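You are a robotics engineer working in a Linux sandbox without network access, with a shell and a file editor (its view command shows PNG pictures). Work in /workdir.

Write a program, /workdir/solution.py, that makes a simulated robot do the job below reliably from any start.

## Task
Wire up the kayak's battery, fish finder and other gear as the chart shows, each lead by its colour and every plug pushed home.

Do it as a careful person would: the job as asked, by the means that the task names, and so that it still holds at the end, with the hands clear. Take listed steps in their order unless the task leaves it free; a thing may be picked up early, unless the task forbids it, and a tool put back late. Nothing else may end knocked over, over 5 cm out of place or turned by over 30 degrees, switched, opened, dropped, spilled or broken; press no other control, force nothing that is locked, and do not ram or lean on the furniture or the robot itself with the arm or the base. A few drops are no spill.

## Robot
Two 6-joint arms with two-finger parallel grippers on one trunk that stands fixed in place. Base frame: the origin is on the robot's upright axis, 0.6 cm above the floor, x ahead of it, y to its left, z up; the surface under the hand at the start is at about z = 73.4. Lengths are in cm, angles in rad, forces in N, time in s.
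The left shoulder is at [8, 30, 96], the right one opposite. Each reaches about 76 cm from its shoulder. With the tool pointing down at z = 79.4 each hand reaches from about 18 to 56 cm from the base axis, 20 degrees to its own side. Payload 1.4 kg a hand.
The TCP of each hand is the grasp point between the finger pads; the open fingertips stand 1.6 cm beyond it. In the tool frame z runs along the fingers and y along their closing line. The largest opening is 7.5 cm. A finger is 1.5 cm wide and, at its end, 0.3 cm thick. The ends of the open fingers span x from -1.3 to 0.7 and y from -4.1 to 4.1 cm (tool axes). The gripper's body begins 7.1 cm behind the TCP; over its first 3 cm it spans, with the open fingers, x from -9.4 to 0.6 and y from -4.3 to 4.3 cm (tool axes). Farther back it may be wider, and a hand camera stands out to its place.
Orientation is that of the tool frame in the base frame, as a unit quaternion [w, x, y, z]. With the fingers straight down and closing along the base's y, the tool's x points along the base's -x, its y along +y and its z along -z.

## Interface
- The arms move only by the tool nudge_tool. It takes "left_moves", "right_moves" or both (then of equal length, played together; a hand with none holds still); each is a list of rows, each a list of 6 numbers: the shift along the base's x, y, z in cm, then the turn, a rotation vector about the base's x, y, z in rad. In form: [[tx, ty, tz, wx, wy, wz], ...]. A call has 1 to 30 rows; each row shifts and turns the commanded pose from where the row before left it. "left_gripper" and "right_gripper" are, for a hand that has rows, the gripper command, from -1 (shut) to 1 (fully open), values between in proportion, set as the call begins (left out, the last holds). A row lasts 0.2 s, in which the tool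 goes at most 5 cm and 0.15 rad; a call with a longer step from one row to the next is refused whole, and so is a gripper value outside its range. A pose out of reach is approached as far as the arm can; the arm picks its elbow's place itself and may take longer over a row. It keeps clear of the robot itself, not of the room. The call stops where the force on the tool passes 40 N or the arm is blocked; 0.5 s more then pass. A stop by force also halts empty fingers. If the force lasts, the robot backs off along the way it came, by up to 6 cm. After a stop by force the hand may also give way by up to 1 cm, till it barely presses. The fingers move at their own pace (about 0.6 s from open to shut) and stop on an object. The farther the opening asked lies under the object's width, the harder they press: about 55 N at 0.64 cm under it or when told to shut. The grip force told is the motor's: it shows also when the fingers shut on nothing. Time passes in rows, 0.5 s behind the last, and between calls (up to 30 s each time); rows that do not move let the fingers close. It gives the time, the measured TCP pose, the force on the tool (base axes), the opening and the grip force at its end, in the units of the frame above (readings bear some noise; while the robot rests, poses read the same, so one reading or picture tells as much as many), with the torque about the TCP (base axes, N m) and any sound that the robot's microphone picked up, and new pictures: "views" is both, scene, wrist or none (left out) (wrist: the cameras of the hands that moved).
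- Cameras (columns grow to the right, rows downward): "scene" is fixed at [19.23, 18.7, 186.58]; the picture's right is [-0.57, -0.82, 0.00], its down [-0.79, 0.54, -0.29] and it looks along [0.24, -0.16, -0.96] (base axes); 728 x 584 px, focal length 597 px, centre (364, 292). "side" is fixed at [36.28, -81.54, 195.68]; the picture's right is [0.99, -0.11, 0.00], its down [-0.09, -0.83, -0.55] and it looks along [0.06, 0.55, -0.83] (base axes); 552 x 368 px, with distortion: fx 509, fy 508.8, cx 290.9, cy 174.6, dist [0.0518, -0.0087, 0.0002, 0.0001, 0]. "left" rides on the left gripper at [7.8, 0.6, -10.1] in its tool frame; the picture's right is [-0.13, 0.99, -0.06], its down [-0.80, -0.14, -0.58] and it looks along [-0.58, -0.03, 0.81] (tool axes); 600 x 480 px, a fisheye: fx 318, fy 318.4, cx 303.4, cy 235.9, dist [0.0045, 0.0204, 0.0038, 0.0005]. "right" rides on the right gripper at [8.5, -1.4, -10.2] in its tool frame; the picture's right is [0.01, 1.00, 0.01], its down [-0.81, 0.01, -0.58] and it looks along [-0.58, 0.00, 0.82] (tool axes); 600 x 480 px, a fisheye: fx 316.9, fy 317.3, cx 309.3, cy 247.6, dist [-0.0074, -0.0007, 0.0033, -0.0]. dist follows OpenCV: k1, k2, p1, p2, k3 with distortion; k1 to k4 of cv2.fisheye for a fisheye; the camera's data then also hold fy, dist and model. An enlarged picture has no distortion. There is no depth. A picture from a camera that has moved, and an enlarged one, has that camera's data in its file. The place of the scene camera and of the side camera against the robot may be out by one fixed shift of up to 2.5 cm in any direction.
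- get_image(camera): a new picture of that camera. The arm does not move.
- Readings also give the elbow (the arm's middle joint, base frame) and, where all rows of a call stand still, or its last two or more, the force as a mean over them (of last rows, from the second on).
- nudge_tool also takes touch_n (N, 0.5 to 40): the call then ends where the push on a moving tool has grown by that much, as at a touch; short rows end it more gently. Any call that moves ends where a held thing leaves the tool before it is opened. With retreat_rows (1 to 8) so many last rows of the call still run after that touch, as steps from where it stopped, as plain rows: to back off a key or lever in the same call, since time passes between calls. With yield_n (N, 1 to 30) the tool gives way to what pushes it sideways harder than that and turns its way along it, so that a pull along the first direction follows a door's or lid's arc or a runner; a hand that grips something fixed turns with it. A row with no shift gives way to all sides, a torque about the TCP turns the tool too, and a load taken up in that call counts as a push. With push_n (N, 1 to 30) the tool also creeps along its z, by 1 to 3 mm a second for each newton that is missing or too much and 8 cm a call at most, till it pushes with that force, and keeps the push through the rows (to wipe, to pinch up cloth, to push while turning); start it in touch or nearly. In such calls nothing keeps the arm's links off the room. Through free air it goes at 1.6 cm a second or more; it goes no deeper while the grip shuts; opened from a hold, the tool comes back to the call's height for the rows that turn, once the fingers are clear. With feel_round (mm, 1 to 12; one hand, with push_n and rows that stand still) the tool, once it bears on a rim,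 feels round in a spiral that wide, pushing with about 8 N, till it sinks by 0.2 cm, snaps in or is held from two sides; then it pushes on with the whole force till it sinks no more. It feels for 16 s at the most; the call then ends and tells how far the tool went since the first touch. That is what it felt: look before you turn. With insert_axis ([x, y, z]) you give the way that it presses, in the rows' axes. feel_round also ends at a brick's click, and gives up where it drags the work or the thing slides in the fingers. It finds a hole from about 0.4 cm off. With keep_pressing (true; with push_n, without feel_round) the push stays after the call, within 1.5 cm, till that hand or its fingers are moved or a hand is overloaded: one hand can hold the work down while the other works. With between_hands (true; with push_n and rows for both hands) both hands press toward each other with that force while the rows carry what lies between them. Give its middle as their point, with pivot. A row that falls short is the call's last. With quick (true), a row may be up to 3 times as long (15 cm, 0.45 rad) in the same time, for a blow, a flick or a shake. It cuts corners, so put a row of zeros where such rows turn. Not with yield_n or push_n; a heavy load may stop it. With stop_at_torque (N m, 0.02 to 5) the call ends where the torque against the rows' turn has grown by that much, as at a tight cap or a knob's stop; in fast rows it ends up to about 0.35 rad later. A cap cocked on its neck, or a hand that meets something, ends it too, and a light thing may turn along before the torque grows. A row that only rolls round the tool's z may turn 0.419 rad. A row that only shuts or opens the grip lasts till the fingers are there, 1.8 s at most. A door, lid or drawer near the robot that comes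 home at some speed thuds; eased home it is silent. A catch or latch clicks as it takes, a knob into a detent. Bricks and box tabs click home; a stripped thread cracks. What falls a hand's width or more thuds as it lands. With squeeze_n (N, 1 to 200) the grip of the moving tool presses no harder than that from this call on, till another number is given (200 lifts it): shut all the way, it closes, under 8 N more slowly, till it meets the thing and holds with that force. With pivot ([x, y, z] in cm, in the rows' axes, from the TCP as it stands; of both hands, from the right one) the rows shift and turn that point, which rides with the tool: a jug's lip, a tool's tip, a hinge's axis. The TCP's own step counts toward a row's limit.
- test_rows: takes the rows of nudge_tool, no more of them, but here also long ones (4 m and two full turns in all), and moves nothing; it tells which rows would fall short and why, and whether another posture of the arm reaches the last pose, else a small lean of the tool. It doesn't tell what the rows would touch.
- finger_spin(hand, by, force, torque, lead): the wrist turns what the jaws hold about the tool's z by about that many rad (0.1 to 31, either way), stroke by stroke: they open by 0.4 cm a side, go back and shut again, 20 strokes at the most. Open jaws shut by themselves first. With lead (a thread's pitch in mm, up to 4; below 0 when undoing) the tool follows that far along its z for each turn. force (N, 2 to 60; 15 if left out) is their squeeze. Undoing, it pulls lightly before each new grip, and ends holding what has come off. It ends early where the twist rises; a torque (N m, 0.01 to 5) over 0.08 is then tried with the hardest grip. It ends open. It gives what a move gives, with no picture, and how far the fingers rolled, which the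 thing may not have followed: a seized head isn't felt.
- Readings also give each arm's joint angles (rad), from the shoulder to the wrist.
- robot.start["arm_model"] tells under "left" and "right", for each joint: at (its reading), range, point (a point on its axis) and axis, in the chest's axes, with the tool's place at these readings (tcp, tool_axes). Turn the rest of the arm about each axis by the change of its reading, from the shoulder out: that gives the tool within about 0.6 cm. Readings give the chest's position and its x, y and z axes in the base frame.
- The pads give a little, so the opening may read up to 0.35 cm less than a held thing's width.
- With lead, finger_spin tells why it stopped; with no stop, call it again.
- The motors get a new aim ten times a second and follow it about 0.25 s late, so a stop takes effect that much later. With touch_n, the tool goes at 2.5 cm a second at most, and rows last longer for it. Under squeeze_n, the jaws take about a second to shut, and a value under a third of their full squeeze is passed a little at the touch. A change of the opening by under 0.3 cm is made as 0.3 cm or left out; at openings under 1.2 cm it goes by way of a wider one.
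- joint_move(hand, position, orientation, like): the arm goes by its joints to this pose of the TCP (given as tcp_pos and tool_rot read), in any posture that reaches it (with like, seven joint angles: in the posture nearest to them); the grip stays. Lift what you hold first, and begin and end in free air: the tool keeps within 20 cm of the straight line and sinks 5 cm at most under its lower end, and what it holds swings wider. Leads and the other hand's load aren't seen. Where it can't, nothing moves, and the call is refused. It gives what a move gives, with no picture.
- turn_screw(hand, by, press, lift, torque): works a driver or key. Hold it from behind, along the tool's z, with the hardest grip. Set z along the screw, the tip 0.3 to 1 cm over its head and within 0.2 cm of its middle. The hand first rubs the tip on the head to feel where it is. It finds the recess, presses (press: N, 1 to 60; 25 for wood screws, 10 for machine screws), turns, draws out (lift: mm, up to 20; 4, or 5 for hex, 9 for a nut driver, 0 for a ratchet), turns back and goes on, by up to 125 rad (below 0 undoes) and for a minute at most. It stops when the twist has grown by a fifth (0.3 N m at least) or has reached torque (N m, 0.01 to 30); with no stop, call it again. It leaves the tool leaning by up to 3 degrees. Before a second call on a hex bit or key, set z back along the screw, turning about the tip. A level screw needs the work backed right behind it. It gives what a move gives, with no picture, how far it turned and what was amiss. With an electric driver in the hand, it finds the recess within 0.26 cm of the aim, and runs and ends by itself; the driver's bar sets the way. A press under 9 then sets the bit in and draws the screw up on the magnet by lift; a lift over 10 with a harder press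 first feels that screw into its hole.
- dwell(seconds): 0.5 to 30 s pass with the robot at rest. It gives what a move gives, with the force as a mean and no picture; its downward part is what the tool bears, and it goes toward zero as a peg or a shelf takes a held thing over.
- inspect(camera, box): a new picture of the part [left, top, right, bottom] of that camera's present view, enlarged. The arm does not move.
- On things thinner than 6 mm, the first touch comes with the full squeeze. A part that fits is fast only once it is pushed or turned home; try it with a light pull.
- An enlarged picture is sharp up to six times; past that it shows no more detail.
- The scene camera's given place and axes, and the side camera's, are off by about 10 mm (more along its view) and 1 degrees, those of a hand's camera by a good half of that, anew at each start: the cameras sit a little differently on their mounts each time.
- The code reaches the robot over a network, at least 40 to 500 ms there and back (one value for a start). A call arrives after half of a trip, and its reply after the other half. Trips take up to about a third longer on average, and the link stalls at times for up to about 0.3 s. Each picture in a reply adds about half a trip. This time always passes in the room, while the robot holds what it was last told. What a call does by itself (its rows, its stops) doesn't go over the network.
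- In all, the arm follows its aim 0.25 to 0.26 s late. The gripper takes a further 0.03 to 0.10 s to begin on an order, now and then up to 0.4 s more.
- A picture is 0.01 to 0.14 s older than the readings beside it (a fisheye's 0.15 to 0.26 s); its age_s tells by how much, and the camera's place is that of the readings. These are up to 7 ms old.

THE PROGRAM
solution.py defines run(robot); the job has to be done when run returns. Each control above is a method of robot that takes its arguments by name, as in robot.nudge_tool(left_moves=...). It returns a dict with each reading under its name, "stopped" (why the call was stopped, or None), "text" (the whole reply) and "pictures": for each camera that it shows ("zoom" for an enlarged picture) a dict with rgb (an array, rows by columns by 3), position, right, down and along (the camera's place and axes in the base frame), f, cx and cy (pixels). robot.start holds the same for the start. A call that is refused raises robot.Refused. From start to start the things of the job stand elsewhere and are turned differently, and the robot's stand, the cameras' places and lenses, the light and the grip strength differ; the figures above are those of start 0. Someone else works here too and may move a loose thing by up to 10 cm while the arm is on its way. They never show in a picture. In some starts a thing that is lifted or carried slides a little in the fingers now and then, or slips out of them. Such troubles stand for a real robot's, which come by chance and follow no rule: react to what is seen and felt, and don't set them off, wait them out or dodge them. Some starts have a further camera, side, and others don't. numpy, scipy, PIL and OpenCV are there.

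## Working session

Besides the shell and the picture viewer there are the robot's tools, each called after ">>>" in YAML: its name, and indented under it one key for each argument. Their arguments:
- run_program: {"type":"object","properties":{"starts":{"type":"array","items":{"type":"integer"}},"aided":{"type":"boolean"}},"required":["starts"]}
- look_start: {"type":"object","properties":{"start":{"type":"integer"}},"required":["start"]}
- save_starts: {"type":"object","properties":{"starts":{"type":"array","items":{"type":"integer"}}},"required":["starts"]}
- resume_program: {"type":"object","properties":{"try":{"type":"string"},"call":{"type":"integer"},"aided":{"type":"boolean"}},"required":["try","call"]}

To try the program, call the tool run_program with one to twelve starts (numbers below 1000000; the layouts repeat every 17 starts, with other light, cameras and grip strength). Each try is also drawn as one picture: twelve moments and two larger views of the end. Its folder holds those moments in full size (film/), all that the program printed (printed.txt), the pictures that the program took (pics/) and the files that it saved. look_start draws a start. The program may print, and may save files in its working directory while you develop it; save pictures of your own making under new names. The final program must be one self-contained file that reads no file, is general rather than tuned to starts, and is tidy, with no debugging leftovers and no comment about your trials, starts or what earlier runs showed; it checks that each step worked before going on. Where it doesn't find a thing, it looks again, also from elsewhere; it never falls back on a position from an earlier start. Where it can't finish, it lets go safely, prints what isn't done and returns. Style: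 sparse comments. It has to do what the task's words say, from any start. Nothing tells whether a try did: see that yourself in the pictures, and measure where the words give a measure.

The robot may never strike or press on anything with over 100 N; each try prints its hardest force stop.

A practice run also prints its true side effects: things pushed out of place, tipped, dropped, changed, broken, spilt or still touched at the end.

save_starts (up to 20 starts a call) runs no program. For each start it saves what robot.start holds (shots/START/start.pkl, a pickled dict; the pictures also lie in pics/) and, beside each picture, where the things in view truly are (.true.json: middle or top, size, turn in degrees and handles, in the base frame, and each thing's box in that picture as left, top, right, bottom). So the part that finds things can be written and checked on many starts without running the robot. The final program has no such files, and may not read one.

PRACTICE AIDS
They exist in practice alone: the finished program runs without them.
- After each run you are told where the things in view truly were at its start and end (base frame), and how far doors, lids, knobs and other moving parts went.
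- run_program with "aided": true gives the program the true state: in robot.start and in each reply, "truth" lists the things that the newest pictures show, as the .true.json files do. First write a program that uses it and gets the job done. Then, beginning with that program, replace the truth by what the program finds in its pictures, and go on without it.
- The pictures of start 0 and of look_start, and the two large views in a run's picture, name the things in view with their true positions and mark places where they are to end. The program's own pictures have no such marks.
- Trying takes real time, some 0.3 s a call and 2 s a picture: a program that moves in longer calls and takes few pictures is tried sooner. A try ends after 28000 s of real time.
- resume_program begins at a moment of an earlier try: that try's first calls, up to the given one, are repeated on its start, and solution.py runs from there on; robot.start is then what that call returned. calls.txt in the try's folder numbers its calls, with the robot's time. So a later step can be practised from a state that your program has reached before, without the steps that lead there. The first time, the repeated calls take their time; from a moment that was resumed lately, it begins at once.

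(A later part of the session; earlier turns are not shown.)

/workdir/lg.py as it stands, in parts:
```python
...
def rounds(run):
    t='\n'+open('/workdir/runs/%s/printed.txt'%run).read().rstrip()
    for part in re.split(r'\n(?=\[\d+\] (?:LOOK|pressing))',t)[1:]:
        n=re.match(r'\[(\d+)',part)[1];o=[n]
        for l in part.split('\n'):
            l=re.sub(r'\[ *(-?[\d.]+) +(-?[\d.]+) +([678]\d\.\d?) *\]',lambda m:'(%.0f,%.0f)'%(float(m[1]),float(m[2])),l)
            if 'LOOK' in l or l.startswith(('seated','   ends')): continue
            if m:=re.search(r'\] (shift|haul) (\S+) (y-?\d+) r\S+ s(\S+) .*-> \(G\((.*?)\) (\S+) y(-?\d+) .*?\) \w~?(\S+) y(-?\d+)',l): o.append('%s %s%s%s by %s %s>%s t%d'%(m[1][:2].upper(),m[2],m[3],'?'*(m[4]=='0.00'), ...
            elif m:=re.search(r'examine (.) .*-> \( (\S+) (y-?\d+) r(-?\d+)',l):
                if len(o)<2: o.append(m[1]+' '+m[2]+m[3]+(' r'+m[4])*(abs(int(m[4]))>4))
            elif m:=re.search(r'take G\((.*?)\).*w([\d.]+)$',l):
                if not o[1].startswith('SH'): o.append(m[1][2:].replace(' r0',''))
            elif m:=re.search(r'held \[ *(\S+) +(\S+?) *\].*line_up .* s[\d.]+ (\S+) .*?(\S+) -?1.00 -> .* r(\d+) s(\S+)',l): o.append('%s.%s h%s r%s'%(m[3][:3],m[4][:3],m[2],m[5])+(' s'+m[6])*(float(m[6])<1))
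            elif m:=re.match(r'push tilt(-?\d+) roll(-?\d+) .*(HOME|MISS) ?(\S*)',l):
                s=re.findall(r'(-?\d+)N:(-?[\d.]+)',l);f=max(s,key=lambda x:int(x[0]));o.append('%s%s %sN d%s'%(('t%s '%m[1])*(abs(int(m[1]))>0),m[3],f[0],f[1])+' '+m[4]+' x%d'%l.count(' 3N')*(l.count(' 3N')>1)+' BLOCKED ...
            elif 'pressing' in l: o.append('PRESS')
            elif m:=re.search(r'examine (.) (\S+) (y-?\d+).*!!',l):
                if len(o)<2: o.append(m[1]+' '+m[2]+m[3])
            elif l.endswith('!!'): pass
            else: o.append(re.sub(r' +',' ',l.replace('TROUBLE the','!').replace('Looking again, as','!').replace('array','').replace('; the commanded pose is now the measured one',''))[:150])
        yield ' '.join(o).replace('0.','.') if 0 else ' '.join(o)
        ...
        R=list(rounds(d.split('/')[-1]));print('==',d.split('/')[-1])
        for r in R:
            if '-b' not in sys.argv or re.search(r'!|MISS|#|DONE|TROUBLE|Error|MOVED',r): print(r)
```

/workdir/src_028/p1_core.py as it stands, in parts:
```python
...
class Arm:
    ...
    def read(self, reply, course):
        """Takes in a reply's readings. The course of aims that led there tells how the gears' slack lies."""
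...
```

```bash
cd /workdir && sed -i "s/if 'LOOK' in l or l.startswith/if 'LOOK' in l or 'head pan' in l and 'ring' not in l or l.startswith/" lg.py && sed -i "s/^            l=re.sub(r'\\\\\[ \*/            l=re.sub(r'# \\\\d+ head pan.*','',l)\n&/" lg.py; sed -n 5,10p lg.py; grep -n "head\|startswith" src/dev_base.py; python3 lg.py 028_start66 | cut -c1-260; cat lk.py; cat sq.py
```

```text
        n=re.match(r'\[(\d+)',part)[1];o=[n]
        for l in part.split('\n'):
            l=re.sub(r'# \d+ head pan.*','',l)
            l=re.sub(r'\[ *(-?[\d.]+) +(-?[\d.]+) +([678]\d\.\d?) *\]',lambda m:'(%.0f,%.0f)'%(float(m[1]),float(m[2])),l)
            if 'LOOK' in l or 'head pan' in l and 'ring' not in l or l.startswith(('seated','   ends')): continue
            if m:=re.search(r'\] (shift|haul) (\S+) (y-?\d+) r\S+ s(\S+) .*-> \(G\((.*?)\) (\S+) y(-?\d+) .*?\) \w~?(\S+) y(-?\d+)',l): o.append('%s %s%s%s by %s %s>%s t%d'%(m[1][:2].upper(),m[2],m[3],'?'*(m[4]=='0.00'),m[5].replace(' ',''),m[6][1:] if '~' in m[6] else '',m[8],(int(m[9])-int(m[7])+180)%360-180))
18:                rest=[l for l in r['text'].split('\n') if not l.startswith(('left_','right_','chest','clock','left joints','right joints'))]
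== 028_start66
27 R g(33,-1)y124 l45 bat.SOL h-0.04 r45 HOME 16N d0.79 g0.71
57 L g(30,-30)y-119 l48 r12 sol.SOL h0.13 r48 HOME 16N d1.14 g1.06
89 SH w(23,-29)y-106? by rl15r0rev ~(26,-21)>(37,-25) t30  # 100 force [([-4.1, -1.4, 13.1])]  # 101 force [([-3.6, -3.3, 28.4])]  # 102 force [([-4.3, -2.1, 28.3])]
107 R b(32,-49)y-96 l45 liv.PUM h-0.02 r45 HOME 16N d0.50 g0.45
135 R b(37,-4)y45 l48 bat.PUM h-0.15 r49 MISS 22N d0.23 g0.24
170 PRESS HOME 28N d0.32 g0.32
186 SH w(27,30)y80 by ll15r0rev ~(31,1)>(34,6) t-8
205 SH w(24,32)y111? by ll15r0rev ~(32,8)>(42,1) t-34  # 219 force [([-2.2, 1.4, 9. ])]
224  # 225 heard: thud, thud, thud, thud [(([-0.5, -0.3, -0.6]), 2.34)] SH y(34,13)y-131 by ll15r0rev >(37,14) t28 l15 rev
242 L y(37,14)y-105 r5 l48 r12 fis.SON h0.01 r48 HOME 22N d0.58 g0.55
272 L y(33,45)y101 l48 tra.SON h0.06 r48 HOME 22N d0.81 g0.68
301 ! no loose lead is seen.
304 ! no loose lead is seen.
307 ! no loose lead is seen.
310 ! no loose lead is seen.
313 ! no loose lead is seen.
316 ! no loose lead is seen.
319 ! no loose lead is seen.
322 ! no loose lead is seen.
325 ! no loose lead is seen.
328 ! no loose lead is seen.
331 ! no loose lead is seen.
334 ! no loose lead is seen.
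337 ! no loose lead is seen.
340 ! no loose lead is seen.
343 ! no loose lead is seen.
346 ! no loose lead is seen.
349 ! no loose lead is seen.
352 ! no loose lead is seen.
355 ! no loose lead is seen.
358 ! no loose lead is seen.
361 ! no loose lead is seen.
364 ! no loose lead is seen.
367 ! no loose lead is seen.
370 ! no loose lead is seen.
373 ! no loose lead is seen.
376 ! no loose lead is seen.
379 ! no loose lead is seen.
382 ! no loose lead is seen.
385 ! no loose lead is seen.
388 ! no loose lead is seen.
391 ! no loose lead is seen.
394 ! no loose lead is seen.
397 ! no loose lead is seen.
400 ! no loose lead is seen.
403 ! no loose lead is seen.
406 ! no loose lead is seen.
409 ! no loose lead is seen.
412 ! no loose lead is seen.
415 ! no loose lead is seen.
418 ! no loose lead is seen.
421 ! no loose lead is seen.
424 ! no loose lead is seen.
427 ! no loose lead is seen.
430 ! no loose lead is seen.
433 ! no loose lead is seen.
436 ! no loose lead is seen.
439 ! no loose lead is seen.
442 ! no loose lead is seen.
445 ! no loose lead is seen.
448 ! no loose lead is seen.
451 ! no loose lead is seen.
454 ! no loose lead is seen.
457 ! no loose lead is seen.
460 ! no loose lead is seen.
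463 ! no loose lead is seen.
466 ! no loose lead is seen.
469 ! no loose lead is seen.
472 ! no loose lead is seen.
475 ! no loose lead is seen.
478 ! no loose lead is seen.
481 ! no loose lead is seen.
484 ! no loose lead is seen.
487 ! no loose lead is seen.
490 ! no loose lead is seen.
493 ! no loose lead is seen.
496 ! no loose lead is seen.
499 ! no loose lead is seen.
502 ! no loose lead is seen.
505 ! no loose lead is seen.
508 ! no loose lead is seen.
511 ! no loose lead is seen.
514 ! no loose lead is seen.
517 ! no loose lead is seen.
520 ! no loose lead is seen.
523 ! no loose lead is seen.
526 ! no loose lead is seen.
529 ! no loose lead is seen.
532 ! no loose lead is seen.
535 ! no loose lead is seen. Not done: the red plug is not in battery FINDER; the red plug is not in fish finder POWER; the white plug is not in battery LIGHT; the white plug is n DONE 6 cpu 329.610772716 real 2232.361985683441
exec(open('dl.py').read())
def top(views,board,S=7):
    c=board.at_height(board.middle*[1,0,1]-[11,0,0],0.5)
    g=level_grid(c,(19,62),1/S)[::-1,::-1].copy()
    d=[norm(g-v.origin)+999*~v.shows(g) for v in views]
    im=np.choose(np.argmin(d,0)[...,None],[v.sample(g) for v in views])[...,::-1].copy()
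    return im,lambda p:np.int32((g[0,0]-p)[...,1::-1]*S)
def looks(items,out,cols=2):
    ims=[]
    for run,calls in items:
      for r in load(run):
        if r[0]=='look' and (not calls or any(0<r[1]-c<=4 for c in calls)):
            im,px=top(r[2],r[3]);cv2.putText(im,'%s %d'%(run,r[1]),(5,20),0,.6,(0,255,0),2);ims.append(im)
            for y in range(-50,51,10): cv2.putText(im,str(y),(int(px(np.array([0,y,0]))[0])-6,im.shape[0]-3),0,.35,(255,255,0))
            for x in range(20,61,10): cv2.putText(im,str(x),(0,int(px(np.array([x,0,0]))[1])+4),0,.35,(255,255,0))
    mont(ims,cols,out)
if __name__=='__main__': looks([(a.split(':')[0],[int(x) for x in a.split(':')[1].split(',') if x]) for a in sys.argv[1:]],'tmp/lk.png')
# sq.py run first last y0 y1 : look-outs with the logged shift drawn in
exec(open('lk.py').read().split('if __name__')[0])
import re
def seq(run,a,b,y0,y1,S=7):
    t='\n'+open('runs/%s/printed.txt'%run).read();parts={int(re.match(r'\[(\d+)',p)[1]):p for p in re.split(r'\n(?=\[\d+\] LOOK)',t)[1:]}
    for r in load(run):
        if r[0]!='look': continue
        c=max(k for k in parts if k<r[1])
        if not a<=c<=b: continue
        im,px=top(r[2],r[3],S);P=lambda p:tuple(int(x) for x in px(p))
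        V=lambda s:np.array([float(x) for x in s.split()])
        if m:=re.search(r'\] (?:shift|haul) .*-> \(G\(.*?\) \w~?\[(.*?)\] y(-?\d+) .*?\) \w~?\[(.*?)\] y(-?\d+)',parts[c]):
            ok='Looking again' not in parts[c];col=(255,0,255) if ok else (0,0,0)
            cv2.arrowedLine(im,P(V(m[1])),P(V(m[3])),col,1);h=heading(int(m[4]))*2;cv2.line(im,P(V(m[3])-h),P(V(m[3])+h),(255,255,0),1)
        x0,x1=P(np.array([0,y1,0]))[0],P(np.array([0,y0,0]))[0];im=im[:,max(x0,0):x1].copy()
        cv2.putText(im,str(c),(3,16),0,.55,(0,255,0),2);yield im
if __name__=='__main__':
    ims=[im for a in sys.argv[1:] for im in seq(a.split(',')[0],*map(int,a.split(',')[1:]))]
    mont(ims,max(1,1750//ims[0].shape[1]),'tmp/lk.png')
```

```bash
cd /workdir && sed -i "s/'chest','clock',/'chest','clock','head pan',/" src/dev_base.py && python3 - <<'E'
s=open('lg.py').read()
s=s.replace("        for r in R:\n","        R=[r for i,r in enumerate(R) if i==0 or r.split(' ',1)[1:]!=R[i-1].split(' ',1)[1:]]\n        for r in R:\n").replace("print(r)","print(r[:230])")
open('lg.py','w').write(s)
E
python3 sq.py 028_start66,0,230,-60,55
```

```text
(no output)
```

View /workdir/tmp/lk.png

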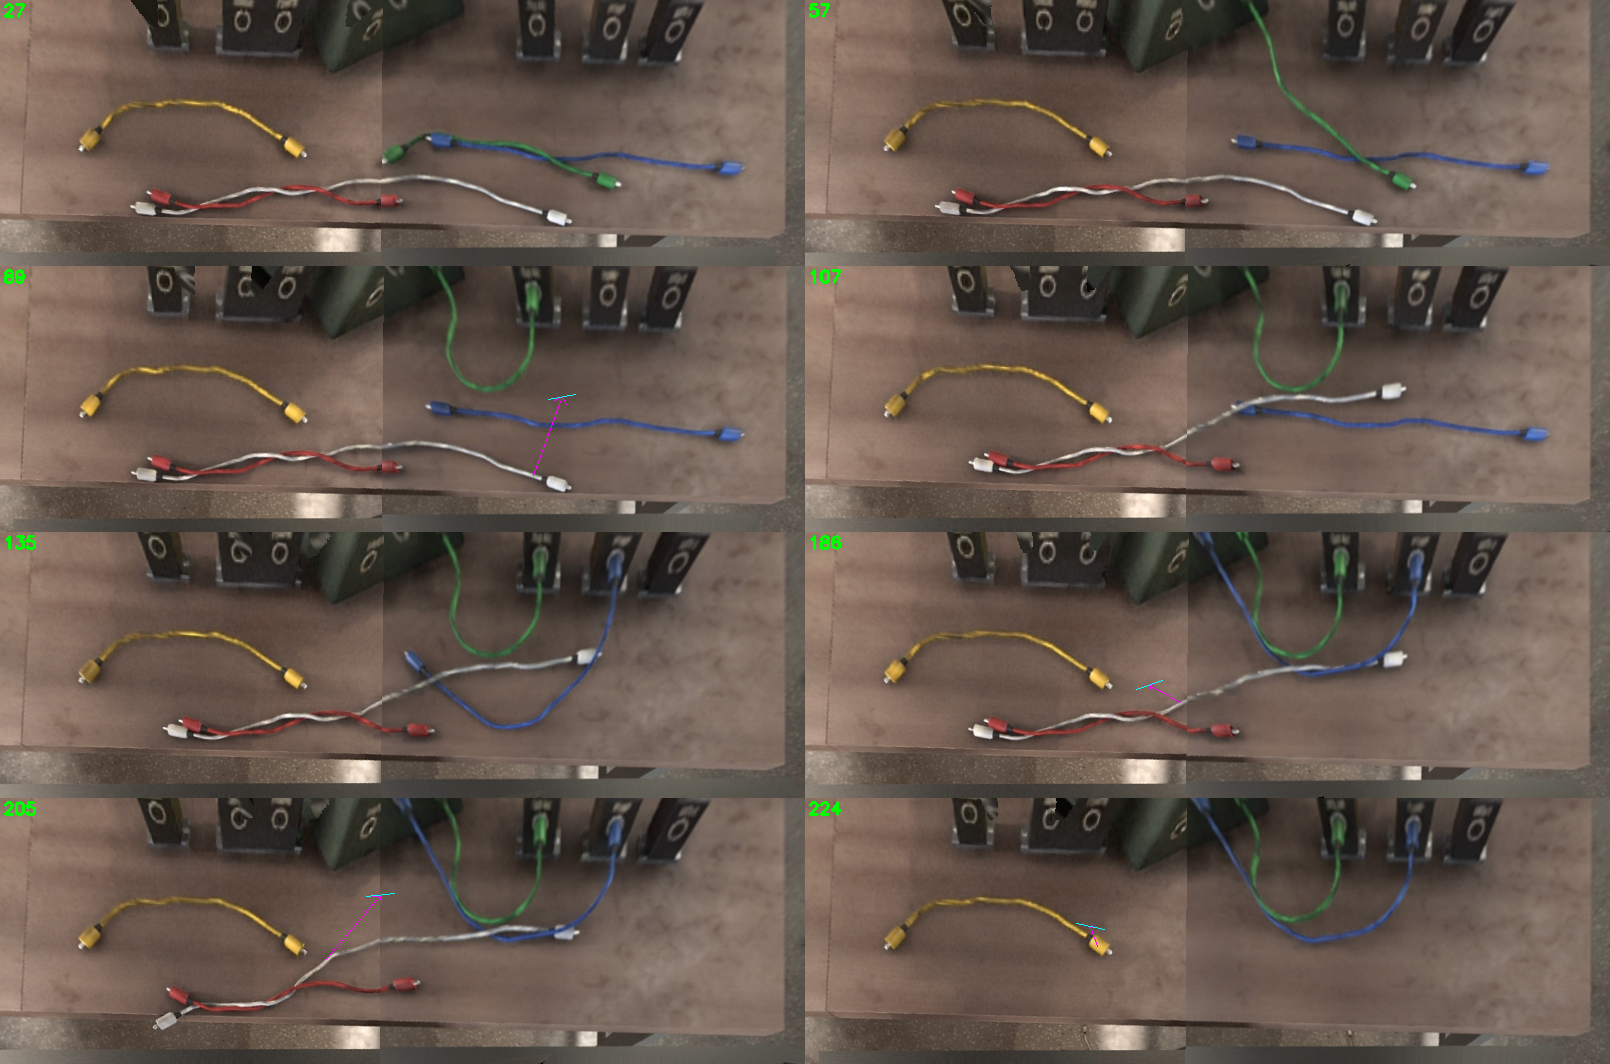

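```bash
cd /workdir && python3 lg.py 028_start60 | head -42 | cut -c1-200; python3 sq.py 028_start60,0,30,-60,40 028_start60,76,77,-60,40 028_start60,99,170,-60,40 028_start60,274,410,-60,40
```

```text
== 028_start60
27 R g(35,-18)y93 l48 r-12 bat.SOL h0.08 r48 s0.99 HOME 16N d0.87 g0.73
58 SH g(31,-26)y-96 by rl15r0rev ~(32,-20)>(34,-20) t9
76 SH g(34,-26)y-84 by rl15r0rev ~(34,-20)>(36,-22) t11 ! the green lead cannot be taken there.
81 SH g(34,-26)y-83 by rl15r0rev ~(34,-18)>(36,-16) t7 ! the green lead cannot be taken there.
86 L g(34,-25)y-88 ! the fingers do not get down beside the green lead.
99 SH g(34,-26)y-81 by rl35r0rev ~(38,-2)>(40,-4) t18  # 111 force [([-2.7, -0.8, 8.9])]  # 112 force [([-2.3, -1. , 10.4])] ! the fingers do not get down beside the green lead.
114 SH g(34,-26)y-84 by rl15r0rev ~(34,-22)>(29,-22) t-15
132 SH g(29,-26)y-93 by rl35r0rev ~(37,-5)>(40,-6) t9
150 SH g(29,-27)y-91 by ll15r0 ~(34,-14)>(39,-12) t7
169 L g(32,-27)y-108 ! the green lead is not where it was seen.
176 L g(32,-27)y-111 ! the green lead is not where it was seen.
183 R b(28,-37)y-89 l48 liv.PUM h-0.05 r49 MISS 22N d0.15 g0.31 x2
216 PRESS MISS 30N d0.15 g0.15
233 PRESS HOME 16N d0.17 g0.17
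245 R b(37,6)y63 l48 bat.PUM h-0.09 r49 HOME 16N d0.66 g0.69
274 SH g(31,-28)y-115? by rl15r0rev ~(33,-24)>(32,-22) t14  # 287 force [([-2.3, -0.6, 8.7])]
292 L w(27,43)y95 l48 bat.LIG h0.01 r48 HOME 19N d0.90 g0.75 x2
325 SH w(40,6)y-37 by ll15r0 ~(35,7)>(27,9) t74  # 341 force [([ 21.8, -6.5, -20.1])]
344 BATTERY MOVED [([-3.55, 0.61, 0. ]), ([-3.25, 0.59, 0. ])]  # 351 right hand out of reach, approached as far as the arm can: row 8 (row 8: the arm would meet the robot's body; short by 0.5 cm and 
351 SH w(30,-24)y-36 by rl15r0 ~(26,-22)>(29,-5) t146  # 359 right hand out of reach, approached as far as the arm can: row 4 (row 4: the arm would meet the robot's body; short by 0.6 cm and 0.0 rad) 
361 HA w(-14,9)y172? by ll0r0rev ~(26,4)>(35,20) t-88 l0 rev
383 SH w(27,-12)y-69 by ll15r0 >(28,-16) t20
401 R w(28,-17)y-52  # 409 right hand out of reach, approached as far as the arm can: row 10 (row 10: the arm would meet the robot's body; short by 0.6 cm and 0.122 rad)  ! an arm was stopped: it fell
409 R w(28,-17)y-52  # 416 right hand out of reach, approached as far as the arm can: row 10 (row 10: the arm would meet the robot's body; short by 0.5 cm and 0.122 rad)  ! an arm was stopped: it fell
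416 SH w(28,-17)y-51 by ll15r0 >(29,-14) t5
433 R w(28,-16)y-51  # 441 right hand out of reach, approached as far as the arm can: row 10 (row 10: the arm would meet the robot's body; short by 0.6 cm and 0.122 rad)  ! an arm was stopped: it fell
441 R w(28,-16)y-52  # 448 right hand out of reach, approached as far as the arm can: row 11 (row 11: the arm would meet the robot's body; short by 0.3 cm and 0.122 rad)  ! an arm was stopped: it fell
448 L r(36,46)y105 l48 fis.POW h0. r47 HOME 22N d0.78 g0.66
477 SH r(38,8)y-42? by ll15r0rev ~(35,22)>(38,27) t-29
494 SH r(36,9)y-59 by ll15r0 ~(34,12)>(28,7) t-5 ! the red lead cannot be taken there.
500 SH r(36,9)y-55 by ll15r0rev ~(37,26)>(41,29) t-23
518 SH r(36,11)y-59 by ll15r0rev ~(34,25)>(38,28) t-18
535 SH r(34,13)y-66 by ll15r0rev ~(38,29)>(40,31) t-13
552 SH r(34,9)y-89? by ll15r0 ~(35,17)>(30,16) t-2
569 L r(29,9)y-108 l48 bat.FIN h0.07 r48 MISS 22N d0.31 g0.31
600 PRESS HOME 28N d0.33 g0.33
616 SH w(27,-16)y-61 by ll15r0 ~(26,-12)>(27,-10) t6
634 SH g(31,-28)y-112? by rl15r0rev ~(32,-22)>(32,-19) t15  # 645 force [([-2.4, -1.2, 12.7])]  # 646 force [([-2.6, -0.7, 12.9])]  # 647 force [([-0.9, -0.1, 11.4])] ! the fingers do not hold the gre
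649 L y(31,35)y98 l42 tra.SON h-0.03 r39 HOME 16N d0.76 g0.74
676 L y(33,16)y-107 l45  # 691 force [([ -2.3, -17.6, -2.1])] fis.SON h0.16 r44 HOME 22N d1.00 g0.63 x2
712 R w(31,4)y-46 ! the white plug cannot be taken as it lies.
```

View /workdir/tmp/lk.png

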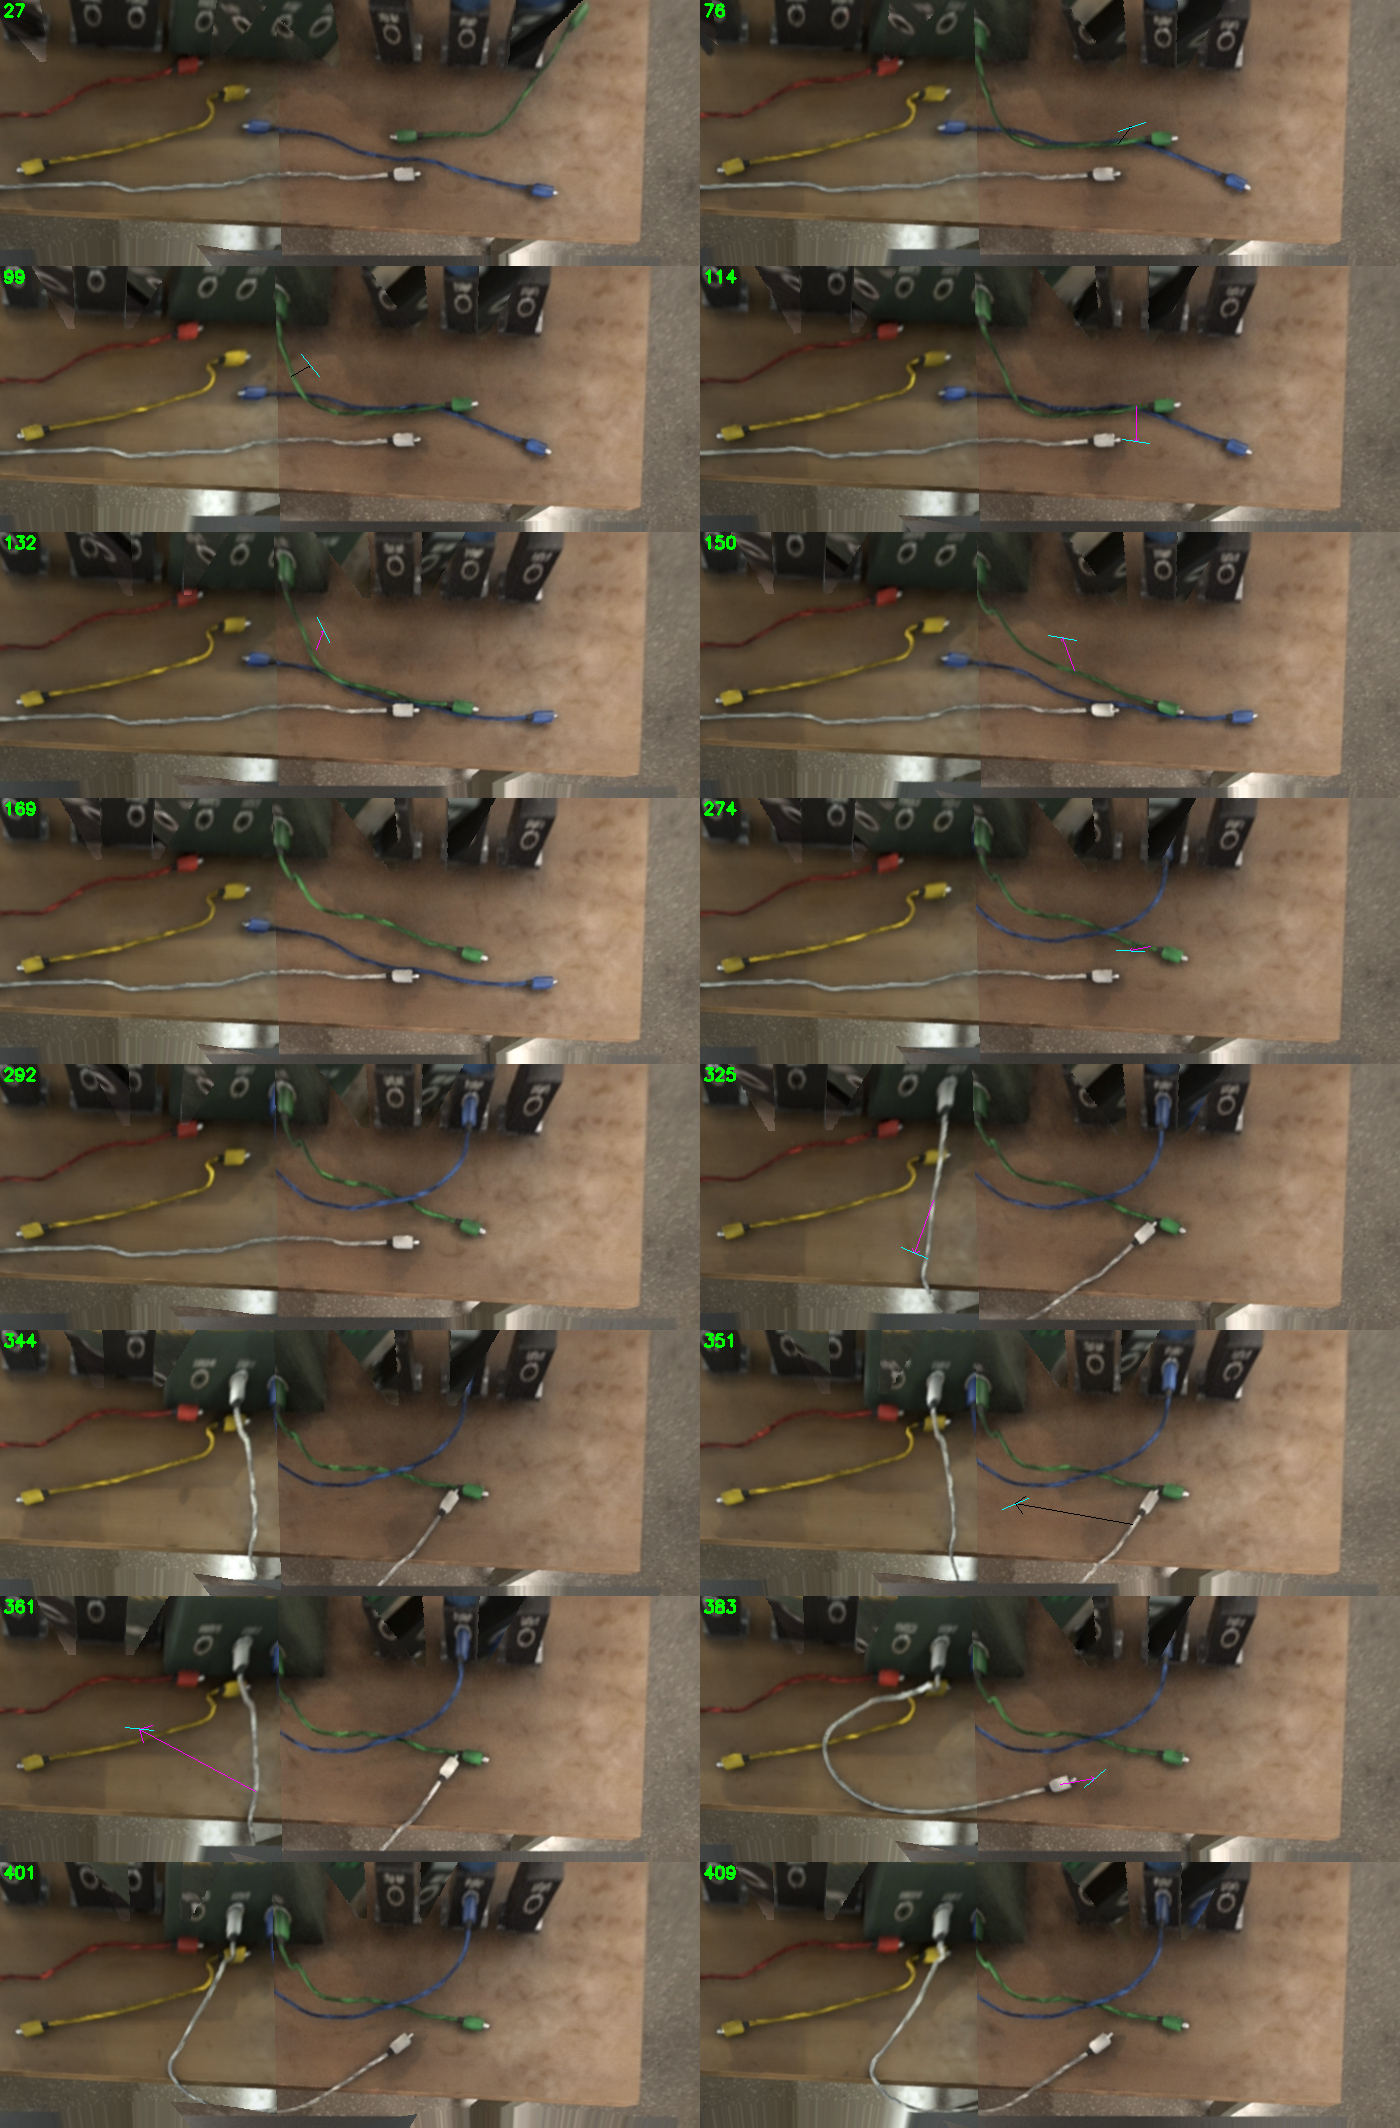

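```bash
cd /workdir && cat dec.py; cat src/e10.py; cat build.sh; cat src/dev_base.py; sed -n 70,200p src/d1.py; sed -n 212,228p runs/028_start66/calls.txt | cut -c1-160
```

```text
# replay decisions offline on saved look-outs: dec.py run:call,call
exec(open('lk.py').read().split('if __name__')[0])
BG=dict(red=(0,0,255),white=(255,255,255),blue=(255,120,0),green=(0,255,0),yellow=(0,255,255))
def decide(run,calls,fresh=True):
  for r in load(run):
    c=[c for c in calls if 0<r[1]-c<=5]
    if r[0]!='look' or not c: continue
    D=pickle.load(open('runs/%s/S%d.pkl'%(run,c[-1]),'rb'));job=Job.__new__(Job);job.__dict__.update(D['job'])
    job.rig=types.SimpleNamespace(arms=D['arms']);job.planner.arms=D['arms']
    for a in D['arms']: a.limits[0,2]=LEAST_ELBOW
    if fresh: job.setbacks=[]
    t=time.time();sc=Scene(job.board,r[2]);im,px=top(r[2],job.board)
    P=lambda p:tuple(int(x) for x in px(p))
    for col in CHART:
        if job.open_ports(col):
            for e in sc.loose_ends(col,lambda p:0):
                for p in e.cable[::2]: cv2.circle(im,P(p),1,(0,0,0),-1)
                cv2.circle(im,P(e.plug.centre),13,BG[col],2 if e.plug.score else 1)
    try:
        end,port,g=job.choose(sc);txt='%s %s %s'%(end.colour,port,fmt(g))
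        cv2.circle(im,P(end.plug.centre),18,(255,0,255),1)
        if not g:
            sb=lambda p:job.tried('hold',p)
            g,piece,m=job.planner.haul(end,sc.clutter,sb) if len(job.open_ports(end.colour))==1 and job.board.beyond(end.plug.centre)>4.5 else job.planner.shift(end,port,sc.clutter,sb)
            txt+=' SH %s z%.0f'%(fmt(g),max(job.board.height(x.centre) for x in m));q=m[-1];cv2.arrowedLine(im,P(piece.centre),P(q.centre),(255,0,255),2);cv2.line(im,P(q.at(-2)),P(q.at(2)),(255,255,0),2)
    except Trouble as e: txt=str(e)
    cv2.putText(im,'%s:%d %s %.0fs'%(run[-2:],c[-1],txt,time.time()-t),(5,16),0,.5,(0,255,0),1);yield im
if __name__=='__main__':
    mont([im for a in sys.argv[1:] if a[0]!='-' for im in decide(a.split(':')[0],[int(x) for x in a.split(':')[1].split(',')],'-k' not in sys.argv)],2,'tmp/lk.png')
RESUME='021_start34/S534.pkl'
MOST_STEPS=5
#!/bin/sh
cd /workdir; cat src/p[0-9]*.py src/dev_base.py $(for x in "$@"; do echo src/$x.py; done) > solution.py; python3 -m py_compile solution.py

import pickle, sys, types, time, os, glob
np.set_printoptions(precision=2,suppress=True,linewidth=200,legacy='1.25')
_m=types.ModuleType('sol');sys.modules['sol']=_m
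for _k,_v in list(globals().items()):
    if isinstance(_v,type) and _v.__module__ in ('<run_path>','__main__','builtins') and _k[0]!='_':
        _v.__module__='sol';setattr(_m,_k,_v)
class Spy:
    def __init__(s,robot,start=None):
        s._r=robot; s.start=start or robot.start; s.n=0; s.loud=False
    def __getattr__(s,k):
        f=getattr(s._r,k)
        if k=='Refused' or not callable(f): return f
        def g(**kw):
            r=f(**kw); s.n+=1
            if s.loud and k not in('inspect','get_image'):
                hs=[h for h in('left','right') if h+'_moves' in kw]
                rest=[l for l in r['text'].split('\n') if not l.startswith(('left_','right_','chest','clock','head pan','left joints','right joints'))]
                print('#',s.n,k[:5],{a:(round(b,2) if isinstance(b,float) else b) for a,b in kw.items() if 'moves' not in a and 'axis' not in a},*[(h[0],len(kw[h+'_moves']),r.get(h+'_force'),r.get(h+'_grip_width'),r.get(h+'_grip_force')) for h in hs],' | '.join(rest)[:400])
            return r
        return g
def save_state(rig,name='S.pkl',**more):
    pickle.dump(dict(start=rig.robot.start,arms=rig.arms,**more),open(name,'wb'))
def resume(robot,path):
    D=pickle.load(open('/workdir/runs/'+path,'rb'))
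    rig=Rig(Spy(robot,pickle.load(open('/workdir/runs/'+path.split('/')[0]+'/start.pkl','rb'))))
    for a,b in zip(rig.arms,D['arms']):
        a.errors=b.errors;a.droop=getattr(b,'droop',np.zeros(6))
        a.joints=b.joints;a.aim=b.aim;a.slack=b.slack;a.opening=b.opening
    return rig,D
def png(v,name): cv2.imwrite(name+'.png',v.rgb[...,::-1])
def draw_plug(v,face,d,k=1.0,im=None,col=(255,0,255)):
    im=v.rgb[...,::-1].copy() if im is None else im
    u=unit(np.cross(d,UP+1e-4));w=np.cross(d,u);a=np.linspace(0,2*np.pi,40)
    for s,r in [(-3.63,.3),(-2.7,.43),(-2.3,.75),(-.1,.75),(.88,.1)]:
        p=v.project(face+k*(s*d+r*(np.cos(a)[:,None]*u+np.sin(a)[:,None]*w)))
        cv2.polylines(im,[np.int32(np.clip(p,-1e4,1e4)*16)],False,col,1,cv2.LINE_AA,4)
    return im
View.__getstate__=lambda s:{k:v for k,v in s.__dict__.items() if k!='blurred'}
def _ss(s,d):
    if 'jpg' in d: d['rgb']=cv2.imdecode(d.pop('jpg'),1);d['fingers']=cv2.imdecode(d.pop('fpng'),0)
    s.__dict__.update(d);s.blurred={};s.__dict__.setdefault('fingers',np.zeros(s.rgb.shape[:2],np.uint8))
View.__setstate__=_ss
COL=['red','white','blue','green','yellow']
            cur[:]=[s]
            try:
                r=f(s,*a)
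                if name=='drive': print('HOME' if 'snap' in s.rig.sounds else 'MISS','g%.2f'%r)
                elif not r: print('NOT',name)
                return r
            finally: cur.clear()
        setattr(Thrust,name,g)
    for n in ('touch','drive','withdraw'): wrap(n)
    pr=Thrust.press
    def press(s,f):
        pr(s,f);e=s.miss();print('%.0fN:%.2f,%.2f,%.2f'%(s.force,s.depth,e@np.cross(UP,s.direction),e[2]),end=' ')
    Thrust.press=press
    def follow(s,paths,*a,**k):
        r=fo(s,paths,*a,**k)
        x=[l for l in r['text'].split('\n') if not l.startswith(('left_','right_','left j','right j','chest','clock','stops so','hardest')) and l.strip() and 'age_s' not in l]
        if cur:
            if x: print(*x,end=' ')
        elif x: print('  #',SPY[0].n,' | '.join(x)[:300],[(a.force,a.opening) for a in paths])
        elif any(norm(a.force)>9 for a in paths): print('  #',SPY[0].n,'force',[a.force for a in paths])
        return r
    Rig.follow=follow
    cb=calibrate
    def cal(*a):
        r=cb(*a);print('calib',r);return r
    globals()['calibrate']=cal
    lo=Job.look_out
    st={k:v for k,v in job.rig.robot.start.items() if k!='pictures'};st['pictures']={k:v for k,v in job.rig.robot.start['pictures'].items() if k in('left','right')}
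    pickle.dump(st,open('start.pkl','wb'))
    def look(s,*a,**k):
        pickle.dump(dict(arms=s.rig.arms,job={k:v for k,v in s.__dict__.items() if k!='rig'}),open('S%d.pkl'%SPY[0].n,'wb'))
        print('[%d] LOOK cpu%.0f'%(SPY[0].n,time.process_time()));r=lo(s,*a,**k);keep('look',r.views,s.board);return r
    Job.look_out=look
def run(robot):
    t0=time.time()
    if RESUME:
        rig,D=resume(robot,RESUME);rig.robot.n=int(RESUME.split('/S')[1][:-4])
        job=Job.__new__(Job);job.__dict__.update(D['job']);job.rig=rig;[p.__dict__.setdefault(k,0) for p in job.board.ports.values() for k in('presses','doubts')];job.load=None;job.planner.arms=rig.arms
    else: job=Job(Spy(robot))
    hook(job)
    try:
        if not RESUME: job.survey();print('scale',job.board.scale)
        job.wire();job.let_go();job.report()
    except Exception: traceback.print_exc(file=sys.stdout)
    print('DONE',sum(bool(p.colour) for p in job.board.ports.values()),'cpu',time.process_time(),'real',time.time()-t0)
    print(' '*3000)
RESUME=None
212 416.5 s inspect
213 418.6 s nudge_tool
214 418.8 s inspect
215 421.2 s nudge_tool
216 423.0 s nudge_tool
217 424.7 s nudge_tool
218 426.2 s nudge_tool
219 427.7 s nudge_tool
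220 430.0 s nudge_tool
221 432.4 s nudge_tool
222 434.9 s nudge_tool
223 436.4 s nudge_tool
224 438.7 s nudge_tool
225 443.1 s nudge_tool
226 446.0 s nudge_tool
227 446.2 s get_image
228 446.5 s get_image
```

```bash
cd /workdir && cat > src/e12.py <<'E'
def run(robot):
    for i in range(2):
        for cam in ('left','scene'):
            r=robot.get_image(camera=cam);cv2.imwrite('z%d_%s.png'%(i,cam),r['pictures'][cam]['rgb'][...,::-1])
        robot.dwell(seconds=4)
E
./build.sh e12; python3 dec.py 028_start66:89,186 028_start60:292,325 -k
```

```text
(no output)
```

>>> resume_program:
  try: "028_start66"
  call: 222

```text
start 66: the program ran to its end; ended at 446 s after 6 calls; force stops 0; side effects: white lead is still touched; picture: runs/029_start66/film.png
truly, at the start (base frame, cm): white lead middle [27.9, 4.4, 74.4]; white plug middle [25.5, 33.9, 74.6], turned 4.0 degrees; white plug middle [24.1, -24.6, 74.6], turned 161.0 degrees; blue lead middle [33.1, -28.8, 74.2]; blue plug middle [35.2, -8.3, 74.5], turned -4.0 degrees; blue plug middle [31.1, -49.2, 74.5], turned 124.0 degrees; yellow lead middle [39.8, 27.7, 74.2]; yellow plug middle [35.5, 41.9, 74.5], turned -119.0 degrees; yellow plug middle [34.4, 13.0, 74.5], turned -119.0 degrees; green lead middle [34.1, -16.5, 74.4]; green plug middle [33.2, -1.6, 74.5], turned 87.0 degrees; green plug middle [29.4, -31.7, 74.6], turned -109.0 degrees; red lead middle [27.0, 15.6, 74.5]; red plug middle [27.1, 31.8, 74.6], turned -71.0 degrees; red plug middle [26.4, -0.6, 74.6], turned -169.0 degrees; kayak battery middle [55.6, 0.8, 82.4], turned -64.0 degrees
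truly, at the end (base frame, cm): white lead middle [36.3, -5.5, 75.0]; white plug middle [22.1, 15.4, 72.9], turned -143.0 degrees; white plug middle [34.9, -33.2, 74.5], turned -14.0 degrees; blue lead middle [39.1, -18.5, 75.9]; blue plug middle [49.6, -4.7, 78.2], turned -81.0 degrees; blue plug middle [45.3, -31.4, 78.1], turned 157.0 degrees; yellow lead middle [39.8, 27.7, 74.2]; yellow plug middle [35.5, 41.9, 74.5], turned -119.0 degrees; yellow plug middle [34.4, 13.0, 74.5], turned -119.0 degrees; green lead middle [41.0, -14.9, 76.9]; green plug middle [51.6, -8.9, 78.1], turned 16.0 degrees; green plug middle [45.7, -21.9, 78.1], turned 88.0 degrees; red lead middle [31.7, 6.5, 74.5]; red plug middle [20.8, 17.6, 73.2], turned -59.0 degrees; red plug middle [35.6, -8.1, 74.6], turned -87.0 degrees; kayak battery middle [55.6, 0.8, 82.4], turned -64.0 degrees
```

```bash
cd /workdir && ls runs/029_start66; python3 - <<'E'
import cv2,numpy as np
a=[cv2.imread('runs/029_start66/%s.png'%n) for n in('z0_left','z0_scene')]
a=[cv2.resize(x,(868,694)) for x in a]
b=cv2.imread('tmp/lk.png');print(b.shape)
cv2.imwrite('tmp/v.png',np.vstack([np.hstack(a),cv2.resize(b,(1736,b.shape[0]))]))
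E
```

```text
calls.txt
film
film.png
pics
printed.txt
solution.py
z0_left.png
z0_scene.png
z1_left.png
z1_scene.png
(532, 1736, 3)
```

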